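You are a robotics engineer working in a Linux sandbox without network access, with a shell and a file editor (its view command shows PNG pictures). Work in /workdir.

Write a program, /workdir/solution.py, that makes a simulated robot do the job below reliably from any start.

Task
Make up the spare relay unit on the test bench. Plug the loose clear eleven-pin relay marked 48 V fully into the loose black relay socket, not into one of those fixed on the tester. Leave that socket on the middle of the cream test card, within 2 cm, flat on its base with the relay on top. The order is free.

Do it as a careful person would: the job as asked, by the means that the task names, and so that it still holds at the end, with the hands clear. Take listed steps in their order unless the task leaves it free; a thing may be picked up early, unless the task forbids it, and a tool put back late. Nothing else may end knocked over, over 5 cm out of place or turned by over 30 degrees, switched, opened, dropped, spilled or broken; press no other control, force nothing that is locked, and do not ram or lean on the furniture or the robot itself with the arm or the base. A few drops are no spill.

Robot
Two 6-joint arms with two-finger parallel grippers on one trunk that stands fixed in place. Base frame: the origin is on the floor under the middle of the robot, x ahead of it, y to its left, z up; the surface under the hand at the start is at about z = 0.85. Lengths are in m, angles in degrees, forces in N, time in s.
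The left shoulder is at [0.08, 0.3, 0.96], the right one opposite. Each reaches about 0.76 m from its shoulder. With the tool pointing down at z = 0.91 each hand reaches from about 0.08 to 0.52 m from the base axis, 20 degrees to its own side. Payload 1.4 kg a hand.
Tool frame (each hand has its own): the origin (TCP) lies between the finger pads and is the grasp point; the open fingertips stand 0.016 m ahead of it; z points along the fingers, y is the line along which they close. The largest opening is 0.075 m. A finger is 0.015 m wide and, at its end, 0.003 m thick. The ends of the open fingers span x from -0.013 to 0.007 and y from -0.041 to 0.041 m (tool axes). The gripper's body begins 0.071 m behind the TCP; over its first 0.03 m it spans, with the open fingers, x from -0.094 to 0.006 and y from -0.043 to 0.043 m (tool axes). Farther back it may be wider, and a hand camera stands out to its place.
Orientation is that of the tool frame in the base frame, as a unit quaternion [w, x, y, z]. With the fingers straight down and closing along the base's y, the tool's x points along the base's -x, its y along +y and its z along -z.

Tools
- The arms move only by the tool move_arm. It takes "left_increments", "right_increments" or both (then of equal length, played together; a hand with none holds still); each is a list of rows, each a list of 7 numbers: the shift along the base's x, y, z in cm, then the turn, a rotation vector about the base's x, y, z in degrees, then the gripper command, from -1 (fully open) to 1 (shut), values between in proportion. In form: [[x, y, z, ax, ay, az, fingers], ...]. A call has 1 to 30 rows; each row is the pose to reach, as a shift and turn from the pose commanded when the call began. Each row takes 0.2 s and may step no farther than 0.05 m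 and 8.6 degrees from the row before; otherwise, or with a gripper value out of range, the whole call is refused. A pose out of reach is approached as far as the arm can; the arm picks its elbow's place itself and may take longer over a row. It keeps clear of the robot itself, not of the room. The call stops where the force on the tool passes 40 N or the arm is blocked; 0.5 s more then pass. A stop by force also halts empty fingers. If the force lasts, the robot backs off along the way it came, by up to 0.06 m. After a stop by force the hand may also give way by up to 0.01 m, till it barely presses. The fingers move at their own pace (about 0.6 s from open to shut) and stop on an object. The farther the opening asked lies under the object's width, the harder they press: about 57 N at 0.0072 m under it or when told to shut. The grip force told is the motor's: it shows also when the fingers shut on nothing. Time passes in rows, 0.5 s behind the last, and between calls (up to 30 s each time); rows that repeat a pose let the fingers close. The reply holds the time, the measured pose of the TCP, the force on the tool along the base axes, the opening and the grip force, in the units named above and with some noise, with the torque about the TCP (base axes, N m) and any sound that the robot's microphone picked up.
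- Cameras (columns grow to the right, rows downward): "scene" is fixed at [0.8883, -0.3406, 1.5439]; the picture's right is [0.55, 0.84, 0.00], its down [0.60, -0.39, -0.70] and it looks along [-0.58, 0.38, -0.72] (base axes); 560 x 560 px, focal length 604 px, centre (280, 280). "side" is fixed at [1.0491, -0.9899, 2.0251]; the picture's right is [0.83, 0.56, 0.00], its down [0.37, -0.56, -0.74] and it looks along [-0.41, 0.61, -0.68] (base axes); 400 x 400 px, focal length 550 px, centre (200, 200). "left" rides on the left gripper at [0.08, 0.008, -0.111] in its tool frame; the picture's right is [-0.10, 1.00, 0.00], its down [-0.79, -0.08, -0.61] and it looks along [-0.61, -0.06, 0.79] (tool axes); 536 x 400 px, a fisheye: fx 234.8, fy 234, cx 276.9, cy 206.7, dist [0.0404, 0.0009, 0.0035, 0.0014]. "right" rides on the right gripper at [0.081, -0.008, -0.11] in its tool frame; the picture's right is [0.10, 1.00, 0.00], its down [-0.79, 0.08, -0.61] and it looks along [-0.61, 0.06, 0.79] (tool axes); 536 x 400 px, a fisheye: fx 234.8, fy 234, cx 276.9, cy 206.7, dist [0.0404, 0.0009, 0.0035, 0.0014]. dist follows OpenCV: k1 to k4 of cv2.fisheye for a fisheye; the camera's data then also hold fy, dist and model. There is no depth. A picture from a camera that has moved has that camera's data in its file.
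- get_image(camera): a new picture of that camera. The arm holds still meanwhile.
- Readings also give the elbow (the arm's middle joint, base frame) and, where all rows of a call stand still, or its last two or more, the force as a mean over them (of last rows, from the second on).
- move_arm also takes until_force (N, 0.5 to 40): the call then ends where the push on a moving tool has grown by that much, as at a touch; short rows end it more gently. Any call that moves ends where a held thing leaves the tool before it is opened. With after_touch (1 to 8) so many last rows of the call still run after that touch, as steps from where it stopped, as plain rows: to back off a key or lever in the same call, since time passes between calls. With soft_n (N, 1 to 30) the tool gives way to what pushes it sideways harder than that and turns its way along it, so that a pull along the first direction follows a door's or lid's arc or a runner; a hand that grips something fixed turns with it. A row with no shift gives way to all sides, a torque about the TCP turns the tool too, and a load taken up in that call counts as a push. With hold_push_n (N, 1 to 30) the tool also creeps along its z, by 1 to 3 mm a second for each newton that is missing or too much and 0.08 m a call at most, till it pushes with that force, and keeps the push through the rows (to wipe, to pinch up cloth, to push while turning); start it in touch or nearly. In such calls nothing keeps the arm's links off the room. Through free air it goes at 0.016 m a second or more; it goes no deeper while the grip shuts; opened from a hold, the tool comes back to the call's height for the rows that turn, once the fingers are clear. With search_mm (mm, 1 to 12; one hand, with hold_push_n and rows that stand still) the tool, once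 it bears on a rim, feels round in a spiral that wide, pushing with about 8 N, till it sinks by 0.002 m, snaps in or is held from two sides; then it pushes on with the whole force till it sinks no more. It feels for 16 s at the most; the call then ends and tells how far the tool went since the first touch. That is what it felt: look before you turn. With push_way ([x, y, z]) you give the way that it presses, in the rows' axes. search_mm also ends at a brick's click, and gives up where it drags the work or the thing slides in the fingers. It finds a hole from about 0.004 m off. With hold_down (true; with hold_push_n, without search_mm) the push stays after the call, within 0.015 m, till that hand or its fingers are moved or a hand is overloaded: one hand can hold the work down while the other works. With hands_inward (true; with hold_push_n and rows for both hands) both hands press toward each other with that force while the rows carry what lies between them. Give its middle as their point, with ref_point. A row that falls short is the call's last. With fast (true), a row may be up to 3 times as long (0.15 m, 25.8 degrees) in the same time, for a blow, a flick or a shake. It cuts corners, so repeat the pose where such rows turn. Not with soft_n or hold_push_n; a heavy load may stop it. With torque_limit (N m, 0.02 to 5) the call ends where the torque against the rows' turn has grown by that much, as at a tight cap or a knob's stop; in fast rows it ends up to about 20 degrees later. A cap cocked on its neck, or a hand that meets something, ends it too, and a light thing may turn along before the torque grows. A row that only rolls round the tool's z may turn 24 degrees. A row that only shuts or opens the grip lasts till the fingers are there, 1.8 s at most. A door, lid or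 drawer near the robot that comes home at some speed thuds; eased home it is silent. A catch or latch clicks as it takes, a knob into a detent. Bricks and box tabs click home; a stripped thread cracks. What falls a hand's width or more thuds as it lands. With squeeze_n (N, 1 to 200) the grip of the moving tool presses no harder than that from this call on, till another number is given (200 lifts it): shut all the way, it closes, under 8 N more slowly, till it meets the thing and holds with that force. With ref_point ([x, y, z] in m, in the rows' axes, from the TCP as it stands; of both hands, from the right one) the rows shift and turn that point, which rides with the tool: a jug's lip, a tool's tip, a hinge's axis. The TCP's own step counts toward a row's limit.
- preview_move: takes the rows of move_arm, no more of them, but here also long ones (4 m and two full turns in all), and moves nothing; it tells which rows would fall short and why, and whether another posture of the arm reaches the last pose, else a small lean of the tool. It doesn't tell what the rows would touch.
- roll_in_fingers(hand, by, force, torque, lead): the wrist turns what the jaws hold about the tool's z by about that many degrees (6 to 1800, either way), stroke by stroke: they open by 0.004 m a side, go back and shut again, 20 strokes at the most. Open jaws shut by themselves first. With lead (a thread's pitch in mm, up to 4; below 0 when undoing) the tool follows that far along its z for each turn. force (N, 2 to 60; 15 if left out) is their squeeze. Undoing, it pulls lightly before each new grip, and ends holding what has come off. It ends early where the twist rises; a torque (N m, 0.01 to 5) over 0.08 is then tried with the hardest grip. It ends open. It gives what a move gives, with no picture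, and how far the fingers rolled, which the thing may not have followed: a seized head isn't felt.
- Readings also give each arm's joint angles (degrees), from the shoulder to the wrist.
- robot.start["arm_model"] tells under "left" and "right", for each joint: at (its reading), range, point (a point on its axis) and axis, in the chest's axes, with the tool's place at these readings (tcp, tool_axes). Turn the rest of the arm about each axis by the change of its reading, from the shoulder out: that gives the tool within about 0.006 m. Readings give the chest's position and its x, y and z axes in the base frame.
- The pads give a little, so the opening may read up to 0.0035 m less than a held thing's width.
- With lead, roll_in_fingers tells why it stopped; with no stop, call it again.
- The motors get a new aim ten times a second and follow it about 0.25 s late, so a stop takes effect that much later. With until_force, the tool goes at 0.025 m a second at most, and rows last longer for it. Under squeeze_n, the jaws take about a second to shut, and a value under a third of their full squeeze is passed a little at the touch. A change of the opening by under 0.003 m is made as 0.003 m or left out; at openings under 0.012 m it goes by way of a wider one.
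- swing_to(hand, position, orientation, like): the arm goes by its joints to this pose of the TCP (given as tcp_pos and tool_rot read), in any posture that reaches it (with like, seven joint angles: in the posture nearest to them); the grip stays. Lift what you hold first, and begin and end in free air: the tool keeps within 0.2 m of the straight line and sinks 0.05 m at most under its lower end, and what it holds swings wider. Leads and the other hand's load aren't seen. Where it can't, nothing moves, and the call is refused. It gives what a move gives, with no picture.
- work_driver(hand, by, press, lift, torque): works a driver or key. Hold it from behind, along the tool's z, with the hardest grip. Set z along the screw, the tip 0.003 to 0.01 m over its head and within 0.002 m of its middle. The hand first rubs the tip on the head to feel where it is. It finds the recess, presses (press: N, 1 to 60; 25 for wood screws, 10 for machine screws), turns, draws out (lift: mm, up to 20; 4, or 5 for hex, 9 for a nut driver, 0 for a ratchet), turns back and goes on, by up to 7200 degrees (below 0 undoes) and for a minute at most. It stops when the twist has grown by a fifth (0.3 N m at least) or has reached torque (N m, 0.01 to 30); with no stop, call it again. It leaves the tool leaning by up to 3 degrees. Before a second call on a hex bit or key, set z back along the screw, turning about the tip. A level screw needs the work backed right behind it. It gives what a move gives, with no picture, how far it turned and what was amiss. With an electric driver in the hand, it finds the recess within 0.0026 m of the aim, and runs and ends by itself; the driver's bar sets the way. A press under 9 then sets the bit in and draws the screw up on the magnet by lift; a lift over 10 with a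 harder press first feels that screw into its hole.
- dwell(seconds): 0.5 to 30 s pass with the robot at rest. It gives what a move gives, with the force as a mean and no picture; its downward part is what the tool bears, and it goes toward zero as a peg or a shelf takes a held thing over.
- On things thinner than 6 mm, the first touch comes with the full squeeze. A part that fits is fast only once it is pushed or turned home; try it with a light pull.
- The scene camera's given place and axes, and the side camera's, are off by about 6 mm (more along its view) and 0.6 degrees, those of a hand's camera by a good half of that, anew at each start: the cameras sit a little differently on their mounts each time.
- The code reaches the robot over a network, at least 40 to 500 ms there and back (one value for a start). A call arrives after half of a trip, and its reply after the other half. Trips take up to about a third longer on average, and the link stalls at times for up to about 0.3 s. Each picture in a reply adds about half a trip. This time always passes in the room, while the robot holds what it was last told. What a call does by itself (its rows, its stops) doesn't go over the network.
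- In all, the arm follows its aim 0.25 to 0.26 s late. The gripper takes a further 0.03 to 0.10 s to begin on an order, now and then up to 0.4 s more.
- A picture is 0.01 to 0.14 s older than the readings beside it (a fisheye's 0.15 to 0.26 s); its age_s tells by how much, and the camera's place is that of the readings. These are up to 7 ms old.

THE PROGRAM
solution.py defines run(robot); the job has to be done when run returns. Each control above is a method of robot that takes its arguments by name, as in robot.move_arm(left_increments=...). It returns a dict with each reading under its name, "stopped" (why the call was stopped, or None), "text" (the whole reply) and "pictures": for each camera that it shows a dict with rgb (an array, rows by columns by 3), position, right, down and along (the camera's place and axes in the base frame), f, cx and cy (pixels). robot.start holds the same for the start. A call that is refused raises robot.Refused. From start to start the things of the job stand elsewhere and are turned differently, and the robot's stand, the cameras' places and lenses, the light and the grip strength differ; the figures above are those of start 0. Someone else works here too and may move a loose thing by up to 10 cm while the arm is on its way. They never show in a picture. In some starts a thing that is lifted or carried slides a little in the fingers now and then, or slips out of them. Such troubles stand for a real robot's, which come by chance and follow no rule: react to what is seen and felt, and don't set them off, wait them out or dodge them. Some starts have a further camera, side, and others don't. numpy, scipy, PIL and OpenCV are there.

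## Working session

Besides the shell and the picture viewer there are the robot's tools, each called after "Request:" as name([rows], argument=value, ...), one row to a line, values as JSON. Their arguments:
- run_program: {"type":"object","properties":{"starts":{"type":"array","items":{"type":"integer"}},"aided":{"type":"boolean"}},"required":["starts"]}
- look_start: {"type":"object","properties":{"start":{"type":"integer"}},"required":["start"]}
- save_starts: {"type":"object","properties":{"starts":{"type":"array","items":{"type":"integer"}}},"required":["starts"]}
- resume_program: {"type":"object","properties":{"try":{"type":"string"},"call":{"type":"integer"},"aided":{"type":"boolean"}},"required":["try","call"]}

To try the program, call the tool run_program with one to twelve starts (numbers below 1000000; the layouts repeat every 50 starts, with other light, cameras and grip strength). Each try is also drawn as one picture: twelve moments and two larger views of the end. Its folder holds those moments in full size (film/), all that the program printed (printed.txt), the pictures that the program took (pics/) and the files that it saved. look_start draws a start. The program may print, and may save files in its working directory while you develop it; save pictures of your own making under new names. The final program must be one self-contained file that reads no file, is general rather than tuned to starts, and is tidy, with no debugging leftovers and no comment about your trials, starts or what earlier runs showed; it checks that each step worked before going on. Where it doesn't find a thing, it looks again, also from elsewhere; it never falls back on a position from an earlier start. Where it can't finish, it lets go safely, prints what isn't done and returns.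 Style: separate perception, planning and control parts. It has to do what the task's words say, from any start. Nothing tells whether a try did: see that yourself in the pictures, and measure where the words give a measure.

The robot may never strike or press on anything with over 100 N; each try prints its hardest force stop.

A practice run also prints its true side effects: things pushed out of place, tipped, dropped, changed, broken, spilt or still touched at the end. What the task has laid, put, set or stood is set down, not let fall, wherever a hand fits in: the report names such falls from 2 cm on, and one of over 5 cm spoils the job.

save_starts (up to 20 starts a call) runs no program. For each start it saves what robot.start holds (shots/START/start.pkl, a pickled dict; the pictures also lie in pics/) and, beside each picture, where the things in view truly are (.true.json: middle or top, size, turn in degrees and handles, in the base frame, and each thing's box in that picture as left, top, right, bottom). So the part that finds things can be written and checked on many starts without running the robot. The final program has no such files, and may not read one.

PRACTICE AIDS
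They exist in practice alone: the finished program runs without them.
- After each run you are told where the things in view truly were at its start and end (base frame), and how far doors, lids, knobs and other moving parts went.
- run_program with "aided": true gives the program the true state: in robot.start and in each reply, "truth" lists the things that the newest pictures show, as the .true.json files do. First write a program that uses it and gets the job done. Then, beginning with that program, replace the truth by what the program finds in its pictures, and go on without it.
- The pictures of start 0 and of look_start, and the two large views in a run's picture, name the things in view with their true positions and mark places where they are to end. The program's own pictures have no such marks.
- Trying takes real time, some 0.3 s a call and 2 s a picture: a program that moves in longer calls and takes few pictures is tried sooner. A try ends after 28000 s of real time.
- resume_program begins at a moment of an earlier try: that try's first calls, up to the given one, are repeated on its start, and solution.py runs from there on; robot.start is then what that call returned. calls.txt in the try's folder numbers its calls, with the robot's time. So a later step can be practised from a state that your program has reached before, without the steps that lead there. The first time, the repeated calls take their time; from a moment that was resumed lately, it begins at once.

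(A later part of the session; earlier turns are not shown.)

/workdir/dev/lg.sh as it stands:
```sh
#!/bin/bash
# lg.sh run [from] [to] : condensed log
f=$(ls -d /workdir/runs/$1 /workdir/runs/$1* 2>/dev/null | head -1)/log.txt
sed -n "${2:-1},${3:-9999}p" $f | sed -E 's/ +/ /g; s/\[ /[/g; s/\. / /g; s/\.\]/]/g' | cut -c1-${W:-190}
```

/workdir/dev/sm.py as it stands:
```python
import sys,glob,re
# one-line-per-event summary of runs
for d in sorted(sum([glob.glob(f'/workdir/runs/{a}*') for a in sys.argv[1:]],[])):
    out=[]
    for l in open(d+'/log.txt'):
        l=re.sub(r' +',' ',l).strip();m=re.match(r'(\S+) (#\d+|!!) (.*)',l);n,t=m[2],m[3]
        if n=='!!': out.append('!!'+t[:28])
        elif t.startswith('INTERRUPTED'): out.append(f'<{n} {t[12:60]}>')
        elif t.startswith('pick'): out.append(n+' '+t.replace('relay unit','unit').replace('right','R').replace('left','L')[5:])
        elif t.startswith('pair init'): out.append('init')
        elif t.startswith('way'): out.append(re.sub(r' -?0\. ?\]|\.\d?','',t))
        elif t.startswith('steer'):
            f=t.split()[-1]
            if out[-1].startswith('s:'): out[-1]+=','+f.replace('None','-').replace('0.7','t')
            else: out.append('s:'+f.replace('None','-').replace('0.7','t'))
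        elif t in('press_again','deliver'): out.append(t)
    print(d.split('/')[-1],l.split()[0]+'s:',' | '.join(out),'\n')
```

Request:
run_program(starts=[150,151,152,153,155,156,157,158,159,160], aided=true)

```text
start 150: the program ran to its end; ended at 500 s after 239 calls; force stops 0; side effects: none; picture: runs/042_start150/film.png
truly, at the start (base frame, m): spare relay socket middle [0.383, 0.055, 0.862], turned -90.0 degrees; test card middle [0.511, -0.201, 0.85], turned 49.0 degrees; relay armature middle [0.435, 0.2, 0.865], slid to -0.0 (shut 0.0, open 0.002); eleven-pin relay middle [0.461, 0.2, 0.867], turned -90.0 degrees; ink pad middle [0.64, -0.36, 0.858], turned -90.0 degrees; rubber stamp middle [0.69, -0.258, 0.889], turned -75.0 degrees; red box middle [0.705, 0.275, 0.888], turned -90.0 degrees; dusting brush middle [0.665, -0.462, 0.858], turned 2.0 degrees; scorched contactor middle [0.667, 0.11, 0.896], turned -86.0 degrees; green box middle [0.71, 0.5, 0.888], turned -90.0 degrees; four-pole contactor middle [0.676, -0.035, 0.899], turned -87.0 degrees; contactor test plunger middle [0.675, -0.029, 0.941], slid to -0.0 (shut 0.0, open 0.004); parcel scale tare button middle [0.594, -0.655, 0.869], slid to -0.0 (shut 0.0, open 0.002); overload relay middle [0.758, -0.106, 0.886], turned -98.0 degrees; parcel scale middle [0.68, -0.6, 0.859], turned -90.0 degrees; black tray middle [0.715, 0.005, 0.864], turned -90.0 degrees
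truly, at the end (base frame, m): spare relay socket middle [0.512, -0.203, 0.862], turned -78.0 degrees; test card middle [0.511, -0.204, 0.85], turned 49.0 degrees; relay armature middle [0.51, -0.204, 0.92], slid to -0.0 (shut 0.0, open 0.002); eleven-pin relay middle [0.512, -0.203, 0.893], turned -81.0 degrees; ink pad middle [0.64, -0.36, 0.858], turned -90.0 degrees; rubber stamp middle [0.69, -0.258, 0.889], turned -75.0 degrees; red box middle [0.705, 0.275, 0.888], turned -90.0 degrees; scorched contactor middle [0.667, 0.11, 0.896], turned -86.0 degrees; dusting brush middle [0.665, -0.462, 0.858], turned 2.0 degrees; contactor test plunger middle [0.675, -0.029, 0.941], slid to -0.0 (shut 0.0, open 0.004); four-pole contactor middle [0.676, -0.035, 0.899], turned -87.0 degrees; green box middle [0.71, 0.5, 0.888], turned -90.0 degrees; overload relay middle [0.758, -0.106, 0.886], turned -98.0 degrees
truly, parts that move: relay armature slides from 0 (shut) to 2 (open) mm: -0 at the start, -0 to -0 on the way, -0 at the end; contactor test plunger slides from 0 (shut) to 4 (open) mm: -0 at the start, -0 to -0 on the way, -0 at the end; parcel scale tare button slides from 0 (shut) to 2 (open) mm: -0 at the start, -0 to -0 on the way, -0 at the end; relay tester main switch turns from 0 (shut) to 90 (open) degrees: 0 at the start, 0 to 0 on the way, 0 at the end; relay tester test button slides from 0 (shut) to 3 (open) mm: -0 at the start, -0 to -0 on the way, -0 at the end; contactor tester main switch turns from 0 (shut) to 90 (open) degrees: 0 at the start, 0 to 0 on the way, 0 at the end; overload stop button slides from 0 (shut) to 2 (open) mm: -0 at the start, -0 to -0 on the way, -0 at the end; overload reset button slides from 0 (shut) to 2 (open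) mm: -0 at the start, -0 to -0 on the way, -0 at the end
right arm: stopped in row 7 (right hand): the held thing left the tool; the commanded pose is now the measured one
the relay unit slipped out
The relay is plugged in and the unit stands on the middle of the test card.

start 151: the program ran to its end; ended at 439 s after 215 calls; force stops 0; side effects: none; picture: runs/042_start151/film.png
truly, at the start (base frame, m): spare relay socket middle [0.542, -0.026, 0.862], turned -90.0 degrees; test card middle [0.41, -0.097, 0.85], turned 5.0 degrees; relay armature middle [0.435, 0.15, 0.865], slid to -0.0 (shut 0.0, open 0.002); eleven-pin relay middle [0.461, 0.15, 0.867], turned -90.0 degrees; ink pad middle [0.626, -0.41, 0.858], turned -90.0 degrees; rubber stamp middle [0.676, -0.308, 0.889], turned -75.0 degrees; red box middle [0.705, 0.225, 0.888], turned -90.0 degrees; dusting brush middle [0.651, -0.512, 0.858], turned 2.0 degrees; green box middle [0.71, 0.45, 0.888], turned -90.0 degrees; four-pole contactor middle [0.676, -0.085, 0.899], turned -87.0 degrees; contactor test plunger middle [0.675, -0.079, 0.941], slid to -0.0 (shut 0.0, open 0.004); scorched contactor middle [0.667, 0.06, 0.896], turned -86.0 degrees; overload relay middle [0.758, -0.156, 0.886], turned -98.0 degrees; black tray middle [0.715, -0.045, 0.864], turned -90.0 degrees; terminal screwdriver middle [0.715, 0.585, 0.865], turned -2.0 degrees; parcel scale middle [0.666, -0.65, 0.859], turned -90.0 degrees
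truly, at the end (base frame, m): spare relay socket middle [0.413, -0.103, 0.862], turned -46.0 degrees; test card middle [0.41, -0.097, 0.85], turned 5.0 degrees; relay armature middle [0.411, -0.105, 0.92], slid to -0.0 (shut 0.0, open 0.002); eleven-pin relay middle [0.412, -0.104, 0.893], turned -45.0 degrees; ink pad middle [0.626, -0.41, 0.858], turned -90.0 degrees; rubber stamp middle [0.676, -0.308, 0.889], turned -75.0 degrees; contactor test plunger middle [0.675, -0.079, 0.941], slid to -0.0 (shut 0.0, open 0.004); red box middle [0.705, 0.225, 0.888], turned -90.0 degrees; four-pole contactor middle [0.676, -0.085, 0.899], turned -87.0 degrees; scorched contactor middle [0.667, 0.06, 0.896], turned -86.0 degrees; dusting brush middle [0.651, -0.512, 0.858], turned 2.0 degrees; green box middle [0.71, 0.45, 0.888], turned -90.0 degrees; overload relay middle [0.758, -0.156, 0.886], turned -98.0 degrees; black tray middle [0.715, -0.045, 0.864], turned -90.0 degrees
truly, parts that move: relay armature slides from 0 (shut) to 2 (open) mm: -0 at the start, -0 to -0 on the way, -0 at the end; contactor test plunger slides from 0 (shut) to 4 (open) mm: -0 at the start, -0 to -0 on the way, -0 at the end; parcel scale tare button slides from 0 (shut) to 2 (open) mm: -0 at the start, -0 to -0 on the way, -0 at the end; relay tester main switch turns from 0 (shut) to 90 (open) degrees: 0 at the start, 0 to 0 on the way, 0 at the end; relay tester test button slides from 0 (shut) to 3 (open) mm: -0 at the start, -0 to -0 on the way, -0 at the end; contactor tester main switch turns from 0 (shut) to 90 (open) degrees: 0 at the start, 0 to 0 on the way, 0 at the end; relay tester voltage selector turns from -90 (shut) to 90 (open) degrees: -90 at the start, -90 to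 -90 on the way, -90 at the end; overload stop button slides from 0 (shut) to 2 (open) mm: -0 at the start, -0 to -0 on the way, -0 at the end
The relay is plugged in and the unit stands on the middle of the test card.

start 152: the program ran to its end; ended at 473 s after 206 calls; force stops 0; side effects: none; picture: runs/042_start152/film.png
truly, at the start (base frame, m): spare relay socket middle [0.391, 0.005, 0.862], turned -90.0 degrees; test card middle [0.444, -0.155, 0.85], turned 14.0 degrees; eleven-pin relay middle [0.411, 0.15, 0.867], turned -90.0 degrees; relay armature middle [0.385, 0.15, 0.865], slid to -0.0 (shut 0.0, open 0.002); ink pad middle [0.555, -0.41, 0.858], turned -90.0 degrees; rubber stamp middle [0.605, -0.308, 0.889], turned -75.0 degrees; red box middle [0.655, 0.225, 0.888], turned -90.0 degrees; dusting brush middle [0.58, -0.512, 0.858], turned 2.0 degrees; green box middle [0.66, 0.45, 0.888], turned -90.0 degrees; four-pole contactor middle [0.626, -0.085, 0.899], turned -87.0 degrees; contactor test plunger middle [0.62, 0.066, 0.935], slid to -0.0 (shut 0.0, open 0.004); scorched contactor middle [0.617, 0.06, 0.896], turned -86.0 degrees; overload relay middle [0.708, -0.156, 0.886], turned -98.0 degrees; black tray middle [0.665, -0.045, 0.864], turned -90.0 degrees; terminal screwdriver middle [0.665, 0.585, 0.865], turned -2.0 degrees; parcel scale middle [0.595, -0.65, 0.859], turned -90.0 degrees
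truly, at the end (base frame, m): spare relay socket middle [0.442, -0.159, 0.862], turned -75.0 degrees; test card middle [0.444, -0.155, 0.85], turned 14.0 degrees; relay armature middle [0.44, -0.16, 0.92], slid to -0.0 (shut 0.0, open 0.002); eleven-pin relay middle [0.442, -0.159, 0.893], turned -77.0 degrees; ink pad middle [0.555, -0.41, 0.858], turned -90.0 degrees; rubber stamp middle [0.605, -0.308, 0.889], turned -75.0 degrees; red box middle [0.655, 0.225, 0.888], turned -90.0 degrees; contactor test plunger middle [0.62, 0.066, 0.935], slid to -0.0 (shut 0.0, open 0.004); four-pole contactor middle [0.626, -0.085, 0.899], turned -87.0 degrees; scorched contactor middle [0.617, 0.06, 0.896], turned -86.0 degrees; dusting brush middle [0.58, -0.512, 0.858], turned 2.0 degrees; green box middle [0.66, 0.45, 0.888], turned -90.0 degrees; overload relay middle [0.708, -0.156, 0.886], turned -98.0 degrees; black tray middle [0.665, -0.045, 0.864], turned -90.0 degrees; three-pole contactor middle [0.702, -0.015, 0.896], turned -96.0 degrees
truly, parts that move: relay armature slides from 0 (shut) to 2 (open) mm: -0 at the start, -0 to -0 on the way, -0 at the end; contactor test plunger slides from 0 (shut) to 4 (open) mm: -0 at the start, -0 to -0 on the way, -0 at the end; parcel scale tare button slides from 0 (shut) to 2 (open) mm: -0 at the start, -0 to -0 on the way, -0 at the end; contactor tester main switch turns from 0 (shut) to 90 (open) degrees: 0 at the start, 0 to 0 on the way, 0 at the end; relay tester main switch turns from 0 (shut) to 90 (open) degrees: 0 at the start, 0 to 0 on the way, 0 at the end; overload stop button slides from 0 (shut) to 2 (open) mm: -0 at the start, -0 to -0 on the way, -0 at the end; overload reset button slides from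 0 (shut) to 2 (open) mm: -0 at the start, -0 to -0 on the way, -0 at the end; contactor tester test button slides from 0 (shut) to 3 (open) mm: -0 at the start, -0 to -0 on the way, -0 at the end
The relay is plugged in and the unit stands on the middle of the test card.

start 153: the program ran to its end; ended at 482 s after 225 calls; force stops 0; side effects: none; picture: runs/042_start153/film.png
truly, at the start (base frame, m): spare relay socket middle [0.539, 0.007, 0.862], turned -90.0 degrees; test card middle [0.479, -0.226, 0.85], turned 32.0 degrees; relay armature middle [0.485, 0.1, 0.865], slid to -0.0 (shut 0.0, open 0.002); eleven-pin relay middle [0.511, 0.1, 0.867], turned -90.0 degrees; ink pad middle [0.658, -0.46, 0.858], turned -90.0 degrees; rubber stamp middle [0.708, -0.358, 0.889], turned -75.0 degrees; four-pole contactor middle [0.726, -0.135, 0.899], turned -87.0 degrees; contactor test plunger middle [0.725, -0.129, 0.941], slid to -0.0 (shut 0.0, open 0.004); green box middle [0.76, 0.4, 0.888], turned -90.0 degrees; red box middle [0.755, 0.175, 0.888], turned -90.0 degrees; dusting brush middle [0.683, -0.562, 0.858], turned 2.0 degrees; overload relay middle [0.808, -0.206, 0.886], turned -98.0 degrees; black tray middle [0.765, -0.095, 0.864], turned -90.0 degrees; terminal screwdriver middle [0.765, 0.535, 0.865], turned -2.0 degrees; scorched contactor middle [0.717, 0.01, 0.896], turned -86.0 degrees
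truly, at the end (base frame, m): spare relay socket middle [0.476, -0.227, 0.862], turned -75.0 degrees; test card middle [0.479, -0.226, 0.85], turned 32.0 degrees; relay armature middle [0.473, -0.228, 0.92], slid to -0.0 (shut 0.0, open 0.002); eleven-pin relay middle [0.475, -0.227, 0.894], turned -75.0 degrees; ink pad middle [0.658, -0.46, 0.858], turned -90.0 degrees; rubber stamp middle [0.708, -0.358, 0.889], turned -75.0 degrees; contactor test plunger middle [0.725, -0.129, 0.941], slid to -0.0 (shut 0.0, open 0.004); four-pole contactor middle [0.726, -0.135, 0.899], turned -87.0 degrees; red box middle [0.755, 0.175, 0.888], turned -90.0 degrees; green box middle [0.76, 0.4, 0.888], turned -90.0 degrees
truly, parts that move: relay armature slides from 0 (shut) to 2 (open) mm: -0 at the start, -0 to -0 on the way, -0 at the end; contactor test plunger slides from 0 (shut) to 4 (open) mm: -0 at the start, -0 to -0 on the way, -0 at the end; contactor tester test button slides from 0 (shut) to 3 (open) mm: -0 at the start, -0 to -0 on the way, -0 at the end; relay tester main switch turns from 0 (shut) to 90 (open) degrees: 0 at the start, 0 to 0 on the way, 0 at the end; overload stop button slides from 0 (shut) to 2 (open) mm: -0 at the start, -0 to -0 on the way, -0 at the end; overload reset button slides from 0 (shut) to 2 (open) mm: -0 at the start, -0 to -0 on the way, -0 at the end; relay tester test button slides from 0 (shut) to 3 (open) mm: -0 at the start, -0 to -0 on the way, -0 at the end
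The relay is plugged in and the unit stands on the middle of the test card.

start 155: the program ran to its end; ended at 631 s after 252 calls; force stops 0; side effects: none; picture: runs/042_start155/film.png
truly, at the start (base frame, m): spare relay socket middle [0.526, 0.063, 0.862], turned -90.0 degrees; test card middle [0.428, -0.128, 0.85], turned 44.0 degrees; relay armature middle [0.435, 0.15, 0.865], slid to -0.0 (shut 0.0, open 0.002); eleven-pin relay middle [0.461, 0.15, 0.867], turned -90.0 degrees; ink pad middle [0.676, -0.41, 0.858], turned -90.0 degrees; red box middle [0.705, 0.225, 0.888], turned -90.0 degrees; rubber stamp middle [0.726, -0.308, 0.889], turned -75.0 degrees; green box middle [0.71, 0.45, 0.888], turned -90.0 degrees; four-pole contactor middle [0.676, -0.085, 0.899], turned -87.0 degrees; contactor test plunger middle [0.67, 0.066, 0.935], slid to -0.0 (shut 0.0, open 0.004); scorched contactor middle [0.667, 0.06, 0.896], turned -86.0 degrees; contactor test plunger middle [0.675, -0.079, 0.941], slid to -0.0 (shut 0.0, open 0.004); dusting brush middle [0.701, -0.512, 0.858], turned 2.0 degrees; overload relay middle [0.758, -0.156, 0.886], turned -98.0 degrees; black tray middle [0.715, -0.045, 0.864], turned -90.0 degrees; terminal screwdriver middle [0.715, 0.585, 0.865], turned -2.0 degrees
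truly, at the end (base frame, m): spare relay socket middle [0.43, -0.126, 0.862], turned -62.0 degrees; test card middle [0.429, -0.128, 0.85], turned 44.0 degrees; relay armature middle [0.427, -0.127, 0.92], slid to -0.0 (shut 0.0, open 0.002); eleven-pin relay middle [0.43, -0.126, 0.894], turned -63.0 degrees; ink pad middle [0.676, -0.41, 0.858], turned -90.0 degrees; red box middle [0.705, 0.225, 0.888], turned -90.0 degrees; contactor test plunger middle [0.675, -0.079, 0.941], slid to -0.0 (shut 0.0, open 0.004); contactor test plunger middle [0.67, 0.066, 0.935], slid to -0.0 (shut 0.0, open 0.004); four-pole contactor middle [0.676, -0.085, 0.899], turned -87.0 degrees; scorched contactor middle [0.667, 0.06, 0.896], turned -86.0 degrees; rubber stamp middle [0.726, -0.308, 0.889], turned -75.0 degrees; green box middle [0.71, 0.45, 0.888], turned -90.0 degrees; overload relay middle [0.758, -0.156, 0.886], turned -98.0 degrees; black tray middle [0.715, -0.045, 0.864], turned -90.0 degrees; dusting brush middle [0.701, -0.512, 0.858], turned 2.0 degrees
truly, parts that move: relay armature slides from 0 (shut) to 2 (open) mm: -0 at the start, -0 to -0 on the way, -0 at the end; contactor test plunger slides from 0 (shut) to 4 (open) mm: -0 at the start, -0 to -0 on the way, -0 at the end; relay tester main switch turns from 0 (shut) to 90 (open) degrees: 0 at the start, 0 to 0 on the way, 0 at the end; relay tester test button slides from 0 (shut) to 3 (open) mm: -0 at the start, -0 to -0 on the way, -0 at the end; contactor tester main switch turns from 0 (shut) to 90 (open) degrees: 0 at the start, 0 to 0 on the way, 0 at the end; contactor tester test button slides from 0 (shut) to 3 (open) mm: -0 at the start, -0 to -0 on the way, -0 at the end; overload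 stop button slides from 0 (shut) to 2 (open) mm: -0 at the start, -0 to -0 on the way, -0 at the end; overload reset button slides from 0 (shut) to 2 (open) mm: -0 at the start, -0 to -0 on the way, -0 at the end
the socket is no longer in front of the hand
The relay is plugged in and the unit stands on the middle of the test card.

start 156: the program ran to its end; ended at 465 s after 215 calls; force stops 0; side effects: none; picture: runs/042_start156/film.png
truly, at the start (base frame, m): spare relay socket middle [0.594, -0.112, 0.862], turned -90.0 degrees; test card middle [0.533, -0.197, 0.85], turned 152.0 degrees; relay armature middle [0.485, 0.1, 0.865], slid to -0.0 (shut 0.0, open 0.002); eleven-pin relay middle [0.511, 0.1, 0.867], turned -90.0 degrees; ink pad middle [0.717, -0.46, 0.858], turned -90.0 degrees; four-pole contactor middle [0.726, -0.135, 0.899], turned -87.0 degrees; rubber stamp middle [0.767, -0.358, 0.889], turned -75.0 degrees; green box middle [0.76, 0.4, 0.888], turned -90.0 degrees; red box middle [0.755, 0.175, 0.888], turned -90.0 degrees; overload relay middle [0.808, -0.206, 0.886], turned -98.0 degrees; black tray middle [0.765, -0.095, 0.864], turned -90.0 degrees; terminal screwdriver middle [0.765, 0.535, 0.865], turned -2.0 degrees; scorched contactor middle [0.717, 0.01, 0.896], turned -86.0 degrees; dusting brush middle [0.742, -0.562, 0.858], turned 2.0 degrees
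truly, at the end (base frame, m): spare relay socket middle [0.536, -0.199, 0.862], turned 11.0 degrees; test card middle [0.533, -0.197, 0.85], turned 152.0 degrees; relay armature middle [0.536, -0.202, 0.92], slid to -0.0 (shut 0.0, open 0.002); eleven-pin relay middle [0.536, -0.2, 0.893], turned 10.0 degrees; four-pole contactor middle [0.726, -0.135, 0.899], turned -87.0 degrees; ink pad middle [0.717, -0.46, 0.858], turned -90.0 degrees; red box middle [0.755, 0.175, 0.888], turned -90.0 degrees; rubber stamp middle [0.767, -0.358, 0.889], turned -75.0 degrees; green box middle [0.76, 0.4, 0.888], turned -90.0 degrees; scorched contactor middle [0.717, 0.01, 0.896], turned -86.0 degrees
truly, parts that move: relay armature slides from 0 (shut) to 2 (open) mm: -0 at the start, -0 to -0 on the way, -0 at the end; relay tester main switch turns from 0 (shut) to 90 (open) degrees: 0 at the start, 0 to 0 on the way, 0 at the end; relay tester test button slides from 0 (shut) to 3 (open) mm: -0 at the start, -0 to -0 on the way, -0 at the end; contactor tester test button slides from 0 (shut) to 3 (open) mm: -0 at the start, -0 to -0 on the way, -0 at the end; overload stop button slides from 0 (shut) to 2 (open) mm: -0 at the start, -0 to -0 on the way, -0 at the end; contactor tester main switch turns from 0 (shut) to 90 (open) degrees: 0 at the start, 0 to 0 on the way, 0 at the end; contactor test plunger slides from 0 (shut) to 4 (open) mm: -0 at the start, -0 to -0 on the way, -0 at the end; overload reset button slides from 0 (shut) to 2 (open) mm: -0 at the start, -0 to -0 on the way, -0 at the end
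The relay is plugged in and the unit stands on the middle of the test card.

start 157: the program ran to its end; ended at 702 s after 319 calls; force stops 0; side effects: none; picture: runs/042_start157/film.png
truly, at the start (base frame, m): spare relay socket middle [0.377, 0.034, 0.862], turned -90.0 degrees; test card middle [0.462, -0.171, 0.85], turned 57.0 degrees; eleven-pin relay middle [0.411, 0.2, 0.867], turned -90.0 degrees; relay armature middle [0.385, 0.2, 0.865], slid to -0.0 (shut 0.0, open 0.002); ink pad middle [0.569, -0.36, 0.858], turned -90.0 degrees; rubber stamp middle [0.619, -0.258, 0.889], turned -75.0 degrees; red box middle [0.655, 0.275, 0.888], turned -90.0 degrees; dusting brush middle [0.594, -0.462, 0.858], turned 2.0 degrees; scorched contactor middle [0.617, 0.11, 0.896], turned -86.0 degrees; contactor test plunger middle [0.62, 0.116, 0.935], slid to -0.0 (shut 0.0, open 0.004); green box middle [0.66, 0.5, 0.888], turned -90.0 degrees; four-pole contactor middle [0.626, -0.035, 0.899], turned -87.0 degrees; contactor test plunger middle [0.625, -0.029, 0.941], slid to -0.0 (shut 0.0, open 0.004); overload relay middle [0.708, -0.106, 0.886], turned -98.0 degrees; parcel scale middle [0.609, -0.6, 0.859], turned -90.0 degrees; parcel scale tare button middle [0.523, -0.655, 0.869], slid to -0.0 (shut 0.0, open 0.002)
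truly, at the end (base frame, m): spare relay socket middle [0.463, -0.17, 0.862], turned -73.0 degrees; test card middle [0.462, -0.171, 0.85], turned 57.0 degrees; relay armature middle [0.461, -0.17, 0.92], slid to -0.0 (shut 0.0, open 0.002); eleven-pin relay middle [0.463, -0.17, 0.893], turned -74.0 degrees; ink pad middle [0.569, -0.36, 0.858], turned -90.0 degrees; rubber stamp middle [0.619, -0.258, 0.889], turned -75.0 degrees; contactor test plunger middle [0.62, 0.116, 0.935], slid to -0.0 (shut 0.0, open 0.004); red box middle [0.655, 0.275, 0.888], turned -90.0 degrees; scorched contactor middle [0.617, 0.11, 0.896], turned -86.0 degrees; dusting brush middle [0.594, -0.462, 0.858], turned 2.0 degrees; contactor test plunger middle [0.625, -0.029, 0.941], slid to -0.0 (shut 0.0, open 0.004); four-pole contactor middle [0.626, -0.035, 0.899], turned -87.0 degrees; overload relay middle [0.708, -0.106, 0.886], turned -98.0 degrees; green box middle [0.66, 0.5, 0.888], turned -90.0 degrees; contactor test plunger middle [0.706, 0.041, 0.935], slid to -0.0 (shut 0.0, open 0.004); three-pole contactor middle [0.702, 0.035, 0.896], turned -96.0 degrees
truly, parts that move: relay armature slides from 0 (shut) to 2 (open) mm: -0 at the start, -0 to -0 on the way, -0 at the end; contactor test plunger slides from 0 (shut) to 4 (open) mm: -0 at the start, -0 to -0 on the way, -0 at the end; parcel scale tare button slides from 0 (shut) to 2 (open) mm: -0 at the start, -0 to -0 on the way, -0 at the end; overload stop button slides from 0 (shut) to 2 (open) mm: -0 at the start, -0 to -0 on the way, -0 at the end; overload reset button slides from 0 (shut) to 2 (open) mm: -0 at the start, -0 to -0 on the way, -0 at the end; relay tester main switch turns from 0 (shut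) to 90 (open) degrees: 0 at the start, 0 to 0 on the way, 0 at the end; relay tester test button slides from 0 (shut) to 3 (open) mm: -0 at the start, -0 to -0 on the way, -0 at the end
left arm: stopped in row 6 (left hand): the held thing left the tool; the commanded pose is now the measured one
the relay slipped out
left arm: stopped in row 7 (left hand): the held thing left the tool; the commanded pose is now the measured one
the relay slipped out
The relay is plugged in and the unit stands on the middle of the test card.

start 158: the program ran to its end; ended at 1283 s after 543 calls; force stops 0; side effects: none; picture: runs/042_start158/film.png
truly, at the start (base frame, m): spare relay socket middle [0.592, -0.026, 0.862], turned -90.0 degrees; test card middle [0.46, -0.116, 0.85], turned -86.0 degrees; relay armature middle [0.485, 0.15, 0.865], slid to -0.0 (shut 0.0, open 0.002); eleven-pin relay middle [0.511, 0.15, 0.867], turned -90.0 degrees; ink pad middle [0.668, -0.41, 0.858], turned -90.0 degrees; rubber stamp middle [0.718, -0.308, 0.889], turned -75.0 degrees; red box middle [0.755, 0.225, 0.888], turned -90.0 degrees; dusting brush middle [0.693, -0.512, 0.858], turned 2.0 degrees; green box middle [0.76, 0.45, 0.888], turned -90.0 degrees; four-pole contactor middle [0.726, -0.085, 0.899], turned -87.0 degrees; scorched contactor middle [0.717, 0.06, 0.896], turned -86.0 degrees; overload relay middle [0.808, -0.156, 0.886], turned -98.0 degrees
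truly, at the end (base frame, m): spare relay socket middle [0.459, -0.114, 0.862], turned -45.0 degrees; test card middle [0.46, -0.116, 0.85], turned -86.0 degrees; relay armature middle [0.457, -0.116, 0.92], slid to -0.0 (shut 0.0, open 0.002); eleven-pin relay middle [0.458, -0.114, 0.893], turned -46.0 degrees; ink pad middle [0.668, -0.41, 0.858], turned -90.0 degrees; rubber stamp middle [0.718, -0.308, 0.889], turned -75.0 degrees; red box middle [0.755, 0.225, 0.888], turned -90.0 degrees; four-pole contactor middle [0.726, -0.085, 0.899], turned -87.0 degrees; scorched contactor middle [0.717, 0.06, 0.896], turned -86.0 degrees; dusting brush middle [0.693, -0.512, 0.858], turned 2.0 degrees; green box middle [0.76, 0.45, 0.888], turned -90.0 degrees
truly, parts that move: relay armature slides from 0 (shut) to 2 (open) mm: -0 at the start, -0 to -0 on the way, -0 at the end; relay tester main switch turns from 0 (shut) to 90 (open) degrees: 0 at the start, 0 to 0 on the way, 0 at the end; relay tester test button slides from 0 (shut) to 3 (open) mm: -0 at the start, -0 to -0 on the way, -0 at the end; overload tester main switch turns from 0 (shut) to 90 (open) degrees: 0 at the start, 0 to 0 on the way, 0 at the end; overload tester test button slides from 0 (shut) to 3 (open) mm: -0 at the start, -0 to -0 on the way, -0 at the end; overload tester spring probe slides from 0 (shut) to 34 (open) mm: -0 at the start, -0 to -0 on the way, -0 at the end; parcel scale tare button slides from 0 (shut) to 2 (open) mm: -0 at the start, -0 to -0 on the way, -0 at the end; contactor tester test button slides from 0 (shut) to 3 (open) mm: -0 at the start, -0 to -0 on the way, -0 at the end
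the socket is no longer where it was seen
the hand does not settle at the socket
the hand does not settle at the socket
The relay is plugged in and the unit stands on the middle of the test card.

start 159: the program ran to its end; ended at 518 s after 234 calls; force stops 0; side effects: none; picture: runs/042_start159/film.png
truly, at the start (base frame, m): spare relay socket middle [0.523, 0.07, 0.862], turned -90.0 degrees; test card middle [0.518, -0.051, 0.85], turned -48.0 degrees; relay armature middle [0.435, 0.2, 0.865], slid to -0.0 (shut 0.0, open 0.002); eleven-pin relay middle [0.461, 0.2, 0.867], turned -90.0 degrees; ink pad middle [0.614, -0.36, 0.858], turned -90.0 degrees; rubber stamp middle [0.664, -0.258, 0.889], turned -75.0 degrees; dusting brush middle [0.639, -0.462, 0.858], turned 2.0 degrees; red box middle [0.705, 0.275, 0.888], turned -90.0 degrees; contactor test plunger middle [0.67, 0.116, 0.935], slid to -0.0 (shut 0.0, open 0.004); scorched contactor middle [0.667, 0.11, 0.896], turned -86.0 degrees; green box middle [0.71, 0.5, 0.888], turned -90.0 degrees; four-pole contactor middle [0.676, -0.035, 0.899], turned -87.0 degrees; parcel scale tare button middle [0.568, -0.655, 0.869], slid to -0.0 (shut 0.0, open 0.002); contactor test plunger middle [0.675, -0.029, 0.941], slid to -0.0 (shut 0.0, open 0.004); parcel scale middle [0.654, -0.6, 0.859], turned -90.0 degrees; overload relay middle [0.758, -0.106, 0.886], turned -98.0 degrees
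truly, at the end (base frame, m): spare relay socket middle [0.521, -0.05, 0.862], turned -41.0 degrees; test card middle [0.518, -0.051, 0.85], turned -48.0 degrees; relay armature middle [0.52, -0.052, 0.92], slid to -0.0 (shut 0.0, open 0.002); eleven-pin relay middle [0.521, -0.05, 0.893], turned -40.0 degrees; ink pad middle [0.614, -0.36, 0.858], turned -90.0 degrees; rubber stamp middle [0.664, -0.258, 0.889], turned -75.0 degrees; contactor test plunger middle [0.67, 0.116, 0.935], slid to -0.0 (shut 0.0, open 0.004); scorched contactor middle [0.667, 0.11, 0.896], turned -86.0 degrees; red box middle [0.705, 0.275, 0.888], turned -90.0 degrees; dusting brush middle [0.639, -0.462, 0.858], turned 2.0 degrees; contactor test plunger middle [0.675, -0.029, 0.941], slid to -0.0 (shut 0.0, open 0.004); four-pole contactor middle [0.676, -0.035, 0.899], turned -87.0 degrees; green box middle [0.71, 0.5, 0.888], turned -90.0 degrees; overload relay middle [0.758, -0.106, 0.886], turned -98.0 degrees
truly, parts that move: relay armature slides from 0 (shut) to 2 (open) mm: -0 at the start, -0 to -0 on the way, -0 at the end; contactor test plunger slides from 0 (shut) to 4 (open) mm: -0 at the start, -0 to -0 on the way, -0 at the end; parcel scale tare button slides from 0 (shut) to 2 (open) mm: -0 at the start, -0 to -0 on the way, -0 at the end; relay tester main switch turns from 0 (shut) to 90 (open) degrees: 0 at the start, 0 to 0 on the way, 0 at the end; overload stop button slides from 0 (shut) to 2 (open) mm: -0 at the start, -0 to -0 on the way, -0 at the end; overload reset button slides from 0 (shut) to 2 (open) mm: -0 at the start, -0 to -0 on the way, -0 at the end; relay tester test button slides from 0 (shut) to 3 (open) mm: -0 at the start, -0 to -0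 on the way, -0 at the end
The relay is plugged in and the unit stands on the middle of the test card.

start 160: the program ran to its end; ended at 442 s after 204 calls; force stops 0; side effects: none; picture: runs/042_start160/film.png
truly, at the start (base frame, m): spare relay socket middle [0.435, 0.026, 0.862], turned -90.0 degrees; test card middle [0.499, -0.174, 0.85], turned -42.0 degrees; relay armature middle [0.435, 0.2, 0.865], slid to -0.0 (shut 0.0, open 0.002); eleven-pin relay middle [0.461, 0.2, 0.867], turned -90.0 degrees; ink pad middle [0.629, -0.36, 0.858], turned -90.0 degrees; rubber stamp middle [0.679, -0.258, 0.889], turned -75.0 degrees; red box middle [0.705, 0.275, 0.888], turned -90.0 degrees; dusting brush middle [0.654, -0.462, 0.858], turned 2.0 degrees; scorched contactor middle [0.667, 0.11, 0.896], turned -86.0 degrees; contactor test plunger middle [0.67, 0.116, 0.935], slid to -0.0 (shut 0.0, open 0.004); green box middle [0.71, 0.5, 0.888], turned -90.0 degrees; four-pole contactor middle [0.676, -0.035, 0.899], turned -87.0 degrees; contactor test plunger middle [0.675, -0.029, 0.941], slid to -0.0 (shut 0.0, open 0.004); parcel scale tare button middle [0.583, -0.655, 0.869], slid to -0.0 (shut 0.0, open 0.002); overload relay middle [0.758, -0.106, 0.886], turned -98.0 degrees; parcel scale middle [0.669, -0.6, 0.859], turned -90.0 degrees
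truly, at the end (base frame, m): spare relay socket middle [0.497, -0.174, 0.862], turned -74.0 degrees; test card middle [0.499, -0.174, 0.85], turned -42.0 degrees; relay armature middle [0.495, -0.175, 0.92], slid to -0.0 (shut 0.0, open 0.002); eleven-pin relay middle [0.497, -0.174, 0.893], turned -74.0 degrees; ink pad middle [0.629, -0.36, 0.858], turned -90.0 degrees; rubber stamp middle [0.679, -0.258, 0.889], turned -75.0 degrees; contactor test plunger middle [0.67, 0.116, 0.935], slid to -0.0 (shut 0.0, open 0.004); scorched contactor middle [0.667, 0.11, 0.896], turned -86.0 degrees; red box middle [0.705, 0.275, 0.888], turned -90.0 degrees; dusting brush middle [0.654, -0.462, 0.858], turned 2.0 degrees; contactor test plunger middle [0.675, -0.029, 0.941], slid to -0.0 (shut 0.0, open 0.004); four-pole contactor middle [0.676, -0.035, 0.899], turned -87.0 degrees; green box middle [0.71, 0.5, 0.888], turned -90.0 degrees; overload relay middle [0.758, -0.106, 0.886], turned -98.0 degrees; contactor test plunger middle [0.756, 0.041, 0.935], slid to -0.0 (shut 0.0, open 0.004)
truly, parts that move: relay armature slides from 0 (shut) to 2 (open) mm: -0 at the start, -0 to -0 on the way, -0 at the end; contactor test plunger slides from 0 (shut) to 4 (open) mm: -0 at the start, -0 to -0 on the way, -0 at the end; parcel scale tare button slides from 0 (shut) to 2 (open) mm: -0 at the start, -0 to -0 on the way, -0 at the end; relay tester main switch turns from 0 (shut) to 90 (open) degrees: 0 at the start, 0 to 0 on the way, 0 at the end; overload stop button slides from 0 (shut) to 2 (open) mm: -0 at the start, -0 to -0 on the way, -0 at the end; overload reset button slides from 0 (shut) to 2 (open) mm: -0 at the start, -0 to -0 on the way, -0 at the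 end; relay tester test button slides from 0 (shut) to 3 (open) mm: -0 at the start, -0 to -0 on the way, -0 at the end
The relay is plugged in and the unit stands on the middle of the test card.
```

```bash
cd /workdir/dev && python sm.py 042 | cut -c1-900; W=150 ./lg.sh 042_start158 | grep -v "credence\|pair \|steer" | head -120
```

```text
042_start150 494.4s: #10 socket R h3 l30 | #50 relay L h4 l45 | init | s:-,-,t,t,1.5,3,6,9,12,15 | !!snap None | s:18 | way None | true [ 48 -223 | deliver | #160 unit R h75 l30 | !!None stopped in row 7 (right | <#179 right arm: stopped in row 7 (right hand): the he> | <#180 the relay unit slipped out> | way None | true [ 23 -160 | deliver | #192 unit R h56 l30 | way [-3 0 | true [-1 -1 -1] | way [-3 0 | true [-1 -1 

042_start151 432.5s: #10 socket R h-0 l45 | #51 relay L h-0 l45 | init | s:-,-,t,t,1.5,3,6,9,12,15,18 | !!snap None | s:21 | way None | true [-66 -94 | deliver | #160 unit L h-16 l30 | way [ -3 -10 | true [-3 -8 | way [-0 3 | true [-1 5 -1] | way [-4 5 | true [-3 6 

042_start152 466.3s: #10 socket R h-0 l15 | #48 relay L h-1 l45 | init | s:-,-,t,t,1.5,3,6,9,12,15,18 | !!snap None | s:21 | way [ 22 -117 | true [ 22 -138 | deliver | #162 unit R h69 l15 | way [ 0 4 | true [ 2 4 -1] | way [-2 2 | true [2 4 

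042_start153 475.5s: #13 socket R h-1 l45 | #51 relay L h-1 l45 | init | s:-,-,-,-,t,t,1.5,3,6,9,12,15,18 | !!snap None | s:21 | way None | true [ 2 -210 | deliver | #171 unit R h75 l30 | way [3 2 | true [ 4 1 -1] | way [0 2 | true [3 1 

042_start155 624.0s: #8 socket R h2 l45 | <#15 the socket is no longer in front of the hand> | #35 socket R h-2 l45 | #80 relay L h3 l45 | init | s:-,-,t,t,1.5,3,6,9,12,15,18 | !!snap None | s:21 | way [ -9 -96 | true [ -31 -117 | deliver | #194 unit R h72 l30 | way [7 4 | true [ 6 2 -1] | way [-0 -0 | true [-1 -2 -1] | way [-3 -5 | true [-1 -2 

042_start156 457.8s: #10 socket R h4 l45 | #55 relay L h-4 l45 | init | s:-,-,-,t,t,1.5,3,6,9,12,15,18 | !!snap None | s:21 | way None | true [ 43 -164 | deliver | #169 unit R h-16 l30 | way [-1 -0 | true [-1 2 -1] | way [-5 -0 | true [-3 2 

042_start157 695.0s: #10 socket R h-2 l30 | #51 relay L h2 l45 | !!None stopped in row 6 (left  | <#69 left arm: stopped in row 6 (left hand): the held> | <#70 the relay slipped out> | #83 relay L h9 l45 | !!None stopped in row 7 (left  | <#99 left arm: stopped in row 7 (left hand): the held> | <#100 the relay slipped out> | #110 socket R h73 l15 | #156 relay L h17 l45 | init | s:-,-,t,t,1.5,3,6,9,12,15,18 | !!snap None | s:21 | way [ 54 -80 | true [ 57 -79 | deliver | #266 unit R h63 l15 | way [-10 0 | true [-10 -2 -3] | way [ 0 -0 | true [ 0 -1 -3] | way [-3 -3 | true [-1 -1 

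042_start158 1275.3s: #14 socket R h-1 l45 | #54 relay L h-1 l45 | <#83 the socket is no longer where it was seen> | #118 socket L h86 l-30 | <#129 the hand does not settle at the socket> | #138 socket L h85 l-30 | <#148 the hand does not settle at the socket> | #157 socket L h-94 l45 | #190 relay L h0 l45 | init | s:-,-,t,t,t,t,t,t,-,-,-,t,t,t,t,t,t,-,-,-,t,t,t,t,t,t,-,-,-,-,t,t,t,t,t,t,-,-,-,t,t,1.5,3,6,9,12,15,18 | !!snap None | s:21 | way None | true [ -58 -193 | deliver | #481 unit L h-2 l45 | way [ -4 -11 | true [ -3 -11 -1] | way [ 0 -2 | true [ 2 -3 -1] | way [ 1 -0 | true [ 1 -2 

042_start159 511.0s: #9 socket R h-4 l45 | #50 relay L h-4 l45 | init | s:-,-,-,-,t,t,1.5,3,6,9,12,15,18 | !!snap None | s:21 | way [ 30 -114 | true [ 37 -118 | deliver | #172 unit L h-9 l45 | way [ 3 4 | true [ 4 5 -2] | way [ 5 -1 | true [ 3 -1 -2] | way [-2 1 | true [-3 0 -2] | way [-2 -1 | true [-3 -1 

042_start160 436.5s: #10 socket R h-1 l30 | #43 relay L h-1 l45 | init | s:-,-,t,t,1.5,3,6,9,12,15,18 | !!snap None | s:21 | way None | true [ 39 -201 | deliver | #153 unit R h76 l30 | way [-1 0 | true [ 3 0 -1] | way [2 1 | true [2 0 

 0.0 #0 survey
 10.0 #4 mount [5.6 1 -6.4]
 10.0 #5 mount [-1.6 -1.4 -5.4]
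 10.0 #5 edge 0.392 spots [[592, -55], [604, -31], [608, -35], [604, -371], [544, 192], [624, -399]]
 10.0 #5 inspect [592 -56] right 15
 16.6 #7 recognise socket 0.93 c=[596.5 -17.4 863.5] up=[-0 0 1] x>-91 | true [592 -26 862] -90.0 0 1.8s
 16.6 #7 inspect [604 -372] right 15
 25.0 #9 recognise relay 0.68 c=[568.8 -375 929.1] up=[-0 -0.1 1 ] x>-92 | true [511 150 867] -90.0 90 2.8s
 25.0 #9 recognise relay 0.62 c=[606.1 -430.9 872.3] up=[1 0.3 0.1] x>-152 | true [511 150 867] -90.0 90 2.3s
 25.0 #9 inspect [604 -372] right 45
 34.9 #11 recognise relay 0.71 c=[575.2 -375.3 901.8] up=[1 0 0.3] x>-4 | true [511 150 867] -90.0 90 2.5s
 34.9 #11 recognise relay 0.40 c=[597.9 -431.6 849.1] up=[1 0.1 -0 ] x>151 | true [511 150 867] -90.0 90 1.5s
 34.9 #11 inspect [544 192] left 15
 48.6 #14 recognise relay 0.87 c=[519.7 145.6 867.1] up=[-0 1 -0] x>-91 | true [511 150 867] -90.0 90 2.4s
 48.6 #14 pick socket right h-1 l45
 65.5 #18 track socket 0.85 c=[594.5 -21.3 863 ] up=[-0 -0 1] x>-91 | true [592 -26 862] -90.0 0 d [-2.1 -3.4 1.1 2.3 0.5 0 ] 0.3s
 68.3 #19 miss right [-0.2 0.1 -3.2 -0.4 0.5 -0.1] margin 22
 68.3 #20 track socket 0.89 c=[596.3 -24.3 864.1] up=[-0 -0 1] x>-91 | true [592 -26 862] -90.0 0 d [1.9 -2.9 1.2 0.2 -0.3 -0.3] 0.4s
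 71.4 #22 track socket 0.87 c=[596 -24.6 863.1] up=[-0 -0 1] x>-91 | true [592 -26 862] -90.0 0 d [-0.3 -0.3 -1 -0.1 0.2 0.2] 0.1s
 74.0 #24 track socket 0.81 c=[595.9 -25.5 863.7] up=[-0 -0 1] x>-91 | true [592 -26 862] -90.0 0 d [-0.2 -0.9 0.5 -0 0.1 -0 ] 0.4s
 78.3 #25 lift
 80.9 #26 miss right [-1.7 -0.8 -9.9 -0.6 0.9 0.4] margin 18
 97.9 #37 lower [512 20 850] -8
 101.1 #38 lag (0.8 10/2 0)(4.6 7/2 0)(4.2 4/2 0)(5.9 2/2 0)
 106.7 #41 release
 108.5 #42 lag (0.4 2/2 0)
 113.2 #44 survey
 121.1 #49 edge 0.392 spots [[528, 16], [536, -27], [520, -3], [604, -375], [544, 188], [624, -399]]
 121.1 #49 inspect [513.9 19.9] right 15
 128.0 #51 track socket 0.92 c=[513.4 22.6 863.5] up=[-0 0 1] x>-8 | true [513 15 862] -7.0 0 d [-0.9 3.1 1.6 2.3 1.3 0.5] 0.7s
 128.0 #51 inspect [519.7 145.6] left 15
 139.6 #54 track relay 0.88 c=[519.4 143.9 870.5] up=[-0 1 -0] x>-91 | true [511 150 867] -90.0 90 d [-0.3 -1.8 3.8 0.4 -1.5 -0.3] 0.7s
 139.6 #54 pick relay left h-1 l45
 150.2 #57 track relay 0.90 c=[513.2 143.9 878.3] up=[-0 1 -0] x>-91 | true [511 150 867] -90.0 90 d [-6.3 0.1 11.6 0 -1.3 0.2] 0.6s
 153.2 #59 track relay 0.90 c=[512.5 143.7 878.4] up=[0 1 -0] x>-91 | true [511 150 867] -90.0 90 d [-0.6 -0.1 0.2 -0.2 0 -0 ] 0.6s
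 156.6 #61 track relay 0.79 c=[512 146 876.7] up=[0 1 -0] x>-91 | true [511 150 867] -90.0 90 d [-0.5 2.4 -1.7 0 0.1 0.5] 0.3s
 159.5 #63 track relay 0.55 c=[510.2 146.3 875.6] up=[0 1 -0] x>-91 | true [511 150 867] -90.0 90 d [-1.8 0.4 -1.2 -0.1 0.2 0.1] 0.4s
 163.8 #64 lift
 166.4 #65 miss left [-3.2 1.9 -8.5 0.5 1.2 -0 ] margin 64
 188.6 #78 watch
 197.0 #81 track socket 0.95 c=[511.7 22.9 866.5] up=[-0 0 1] x>-7 | true [513 15 862] -7.0 0 d [-1.7 0.7 4.6 1.6 0.6 0 ] 0.7s
 200.6 #83 track socket 0.71 c=[516.6 88.1 866.1] up=[-0 0.2 1 ] x>-6 | true [518 93 862] -6.0 0 d [5 67.1 -0.2 9.4 -0.8 0.9] 0.6s
 200.6 #83 INTERRUPTED the socket is no longer where it was seen
 200.6 #83 let_go
 200.6 #83 lift
 204.1 #84 miss left [0.3 -0.5 -3.2 -0.1 0.2 0.2] margin 12
 226.1 #97 lower [528.1 146.1 867.1] -91
 229.4 #98 lag (1.4 0/0 14)(1.9 0/0 8)(1.8 0/0 4)(1.2 0/0 1)(4.1 0/0 1)(7.0 0/0 1)
 238.7 #103 release
 240.7 #104 lag (0.4 0/0 1)
 245.4 #106 miss left [2.5 -2.8 3.4 -0.6 -0.7 -0.6] margin 62
 248.2 #107 miss right [0.4 -0.2 -4.7 -0.4 0.5 0 ] margin 27
 262.5 #110 survey
 262.5 #113 edge 0.392 spots [[604, -375], [624, -395], [540, 48], [540, 88], [620, -367], [624, -367]]
 262.5 #113 inspect [513.4 22.6] right 15
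 269.4 #115 track socket 0.88 c=[522.4 92.6 865.6] up=[-0 0 1] x>-4 | true [521 84 862] -3.0 0 d [8.8 70.6 3.7 2.6 1.3 3.9] 0.6s
 269.4 #115 inspect [513.2 145.2] left 15
 280.6 #118 track relay 0.84 c=[520.8 143.3 871.2] up=[-0 1 -0] x>-91 | true [513 149 867] -89.0 90 d [7.6 -1.9 4.3 0.5 -0.6 -0.1] 0.7s
 280.6 #118 recognise socket 0.87 c=[526.9 78.3 866.8] up=[0 0 1] x>-4 | true [521 84 862] -3.0 0 3.4s
 280.6 #118 pick socket left h86 l-30
 298.4 #122 track socket 0.82 c=[522.4 81.3 863.7] up=[0 -0 1] x>-5 | true [521 84 862] -3.0 0 d [-4.1 2.9 1.8 -0.3 -2.1 -0.7] 0.8s
 301.8 #123 miss left [-0.1 -0.8 -3.1 0.1 0.9 0.1] margin 18
 301.8 #124 track socket 0.84 c=[522 81.3 864.7] up=[0 0 1] x>-5 | true [521 84 862] -3.0 0 d [-0.3 0.1 1 0.4 -0.5 0.1] 0.6s
 305.0 #126 track socket 0.83 c=[519.2 78.6 865 ] up=[0 0 1] x>-5 | true [521 84 862] -3.0 0 d [-2.8 -2.7 0.2 0 -0 -0.1] 0.6s
 308.4 #127 miss left [2.8 -2.5 11 -1.3 -0.4 0.1] margin 20
 308.4 #128 track socket 0.79 c=[518.5 78.5 863.4] up=[0 0 1] x>-5 | true [521 84 862] -3.0 0 d [-0.6 -0.1 -1.6 -0 0 -0.2] 0.7s
 311.4 #129 miss left [3.2 -2.5 12.7 -1.3 -1 0.3] margin 20
 311.4 #129 INTERRUPTED the hand does not settle at the socket
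 311.4 #129 let_go
 314.4 #130 miss left [-1.6 -0.2 -8.3 0.3 0.5 -0.1] margin 19
 325.4 #133 survey
 325.4 #136 edge 0.392 spots [[536, 48], [604, -375], [624, -395], [540, 88], [620, -367], [624, -367]]
 325.4 #136 inspect [526.9 78.3] left 15
 332.7 #138 track socket 0.86 c=[527.3 75.2 866 ] up=[0 -0 1] x>-5 | true [521 84 862] -3.0 0 d [0.9 -3.3 4.1 -0.6 -2.5 -0.5] 0.8s
 332.7 #138 track relay 0.86 c=[523 138.1 867.6] up=[0 1 -0.1] x>-91 | true [512 147 867] -89.0 90 d [2.2 -5.1 1.6 -0.5 -3.5 0.2] 0.4s
 332.7 #138 pick socket left h85 l-30
 346.5 #141 track socket 0.84 c=[522 81 863.9] up=[0 0 1] x>-5 | true [521 84 862] -3.0 0 d [-4.7 5.9 2 0.6 -2.4 -0.1] 0.8s
 350.4 #142 miss left [-0.3 0.8 -5.5 0.2 0.6 -0.1] margin 21
 350.4 #143 track socket 0.83 c=[519.1 78.6 864.7] up=[0 0 1] x>-5 | true [521 84 862] -3.0 0 d [-2.9 -2.4 0.8 -0 -0 -0.2] 0.5s
 353.2 #144 miss left [0.1 0.4 -3.7 0.2 0.3 -0.1] margin 21
 353.2 #145 track socket 0.84 c=[519 78.3 864.6] up=[0 0 1] x>-5 | true [521 84 862] -3.0 0 d [-0.1 -0.3 -0.1 -0 -0 -0 ] 0.7s
 356.6 #146 miss left [1.9 -1.2 10.6 -0.5 -0.5 -0 ] margin 20
 356.6 #147 track socket 0.80 c=[518.6 78.2 863.7] up=[0 0 1] x>-5 | true [521 84 862] -3.0 0 d [-0.4 -0.1 -1 -0.1 -0 0 ] 0.6s
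 359.5 #148 miss left [2.3 -3.8 12 -1.6 -0.4 -0 ] margin 20
 359.5 #148 INTERRUPTED the hand does not settle at the socket
 359.5 #148 let_go
 362.2 #149 miss left [-1 -0.4 -6.7 0.1 0.3 -0.3] margin 18
 373.2 #152 survey
 373.2 #155 edge 0.392 spots [[604, -371], [624, -395], [540, 48], [540, 88], [620, -367], [624, -367]]
 373.2 #155 inspect [527.2 75.2] left 15
 379.3 #157 track socket 0.86 c=[527.3 75.2 869 ] up=[0 -0 1] x>-4 | true [521 84 862] -3.0 0 d [0.6 -0.1 7.1 -0.5 -2.7 0.3] 0.9s
 379.3 #157 track relay 0.88 c=[519.6 136.5 873.8] up=[0 1 -0] x>-91 | true [512 145 867] -89.0 90 d [-3.6 -1.6 7 -1.4 -1 -0.3] 0.3s
 379.3 #157 pick socket left h-94 l45
 394.2 #161 track socket 0.64 c=[526.5 77.8 865.3] up=[0.1 -0 1 ] x>-4 | true [521 84 862] -3.0 0 d [0 2.6 3.4 -0.4 -3.9 -0.1] 0.4s
 397.3 #163 track socket 0.63 c=[525.5 77.5 866.1] up=[0.1 0 1 ] x>-5 | true [521 84 862] -3.0 0 d [-1 -0.3 0.8 0.3 -0.2 -0 ] 0.2s
 400.3 #165 track socket 0.63 c=[523.1 74.6 865.1] up=[0.1 0 1 ] x>-5 | true [521 84 862] -3.0 0 d [-2.4 -2.9 -1 -0.1 0.1 -0.2] 0.2s
 403.1 #167 track socket 0.44 c=[521.1 65.6 863.9] up=[0.1 -0 1 ] x>-4 | true [521 84 862] -3.0 0 d [-2 -9.1 -1.2 -0.1 -0.1 0.5] 0.2s
 407.3 #168 lift
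 410.0 #169 miss left [-3 0.5 -7.7 0.7 1.3 -0.1] margin 24
 414.0 #172 lower [512 60 850] -5
 417.4 #173 lag (-1.0 11/4 0)(-0.9 4/4 0)(-0.2 2/4 0)(2.4 1/3 0)(5.1 1/2 0)(7.9 1/2 0)
 426.9 #178 release
 428.7 #179 lag (0.3 1/2 0)
 433.3 #181 survey
 443.2 #187 edge 0.392 spots [[536, 32], [604, -371], [624, -395], [536, 72], [620, -367], [624, -367]]
 443.2 #187 inspect [516.1 57.5] right 15
 453.9 #190 track socket 0.92 c=[517.8 74.2 864.4] up=[-0 0 1] x>-4 | true [517 66 862] -4.0 0 d [1.4 17.2 2.5 2.4 1.3 0.9] 0.7s
 453.9 #190 track relay 0.86 c=[512 150.4 875.3] up=[-0 1 0] x>-90 | true [512 145 867] -89.0 90 d [-7.5 14.2 7.7 2.6 1.4 1 ] 0.7s
 453.9 #190 pick relay left h0 l45
 471.4 #194 track relay 0.89 c=[514.3 138.8 877.8] up=[0 1 -0] x>-91 | true [512 145 867] -89.0 90 d [2.6 -11.3 11 -0.5 -1 -0.8] 0.6s
 474.4 #196 track relay 0.90 c=[513.6 138.8 877.8] up=[0 1 -0] x>-90 | true [512 145 867] -89.0 90 d [-0.7 0 0.1 -0 -0.3 0.2] 0.6s
 477.6 #198 track relay 0.78 c=[513.9 140.9 876.5] up=[0 1 -0] x>-90 | true [512 145 867] -89.0 90 d [0.3 2.3 -1.3 0.1 0.1 0.6] 0.2s
 480.3 #200 track relay 0.59 c=[511.5 141.4 875.6] up=[0 1 -0] x>-90 | true [512 145 867] -89.0 90 d [-2.4 0.6 -0.9 0.1 0.1 0.2] 0.5s
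 484.7 #201 lift
 487.3 #202 miss left [-3.1 1.6 -7.3 0.5 1.1 -0.2] margin 65
 504.2 #211 watch
 513.3 #214 track socket 0.94 c=[515.3 74.8 867.3] up=[-0 0 1] x>-4 | true [517 66 862] -4.0 0 d [-2.6 1 5.4 1.9 0.8 -0.2] 0.6s
 516.9 #216 track socket 0.95 c=[515.7 73 867.1] up=[-0 0 1] x>-4 | true [517 66 862] -4.0 0 d [0.5 -1.8 -0.2 -0.2 -0.2 0 ] 0.6s
 523.4 #217 miss right [0.5 -0.3 -3.2 -0.3 -0.1 -0.1] margin 57
 523.4 #218 track socket 0.93 c=[519.5 73.8 866.9] up=[-0 0 1] x>-4 | true [517 66 862] -4.0 0 d [3.6 0.9 -0.2 0.6 0.5 0.3] 0.4s
```

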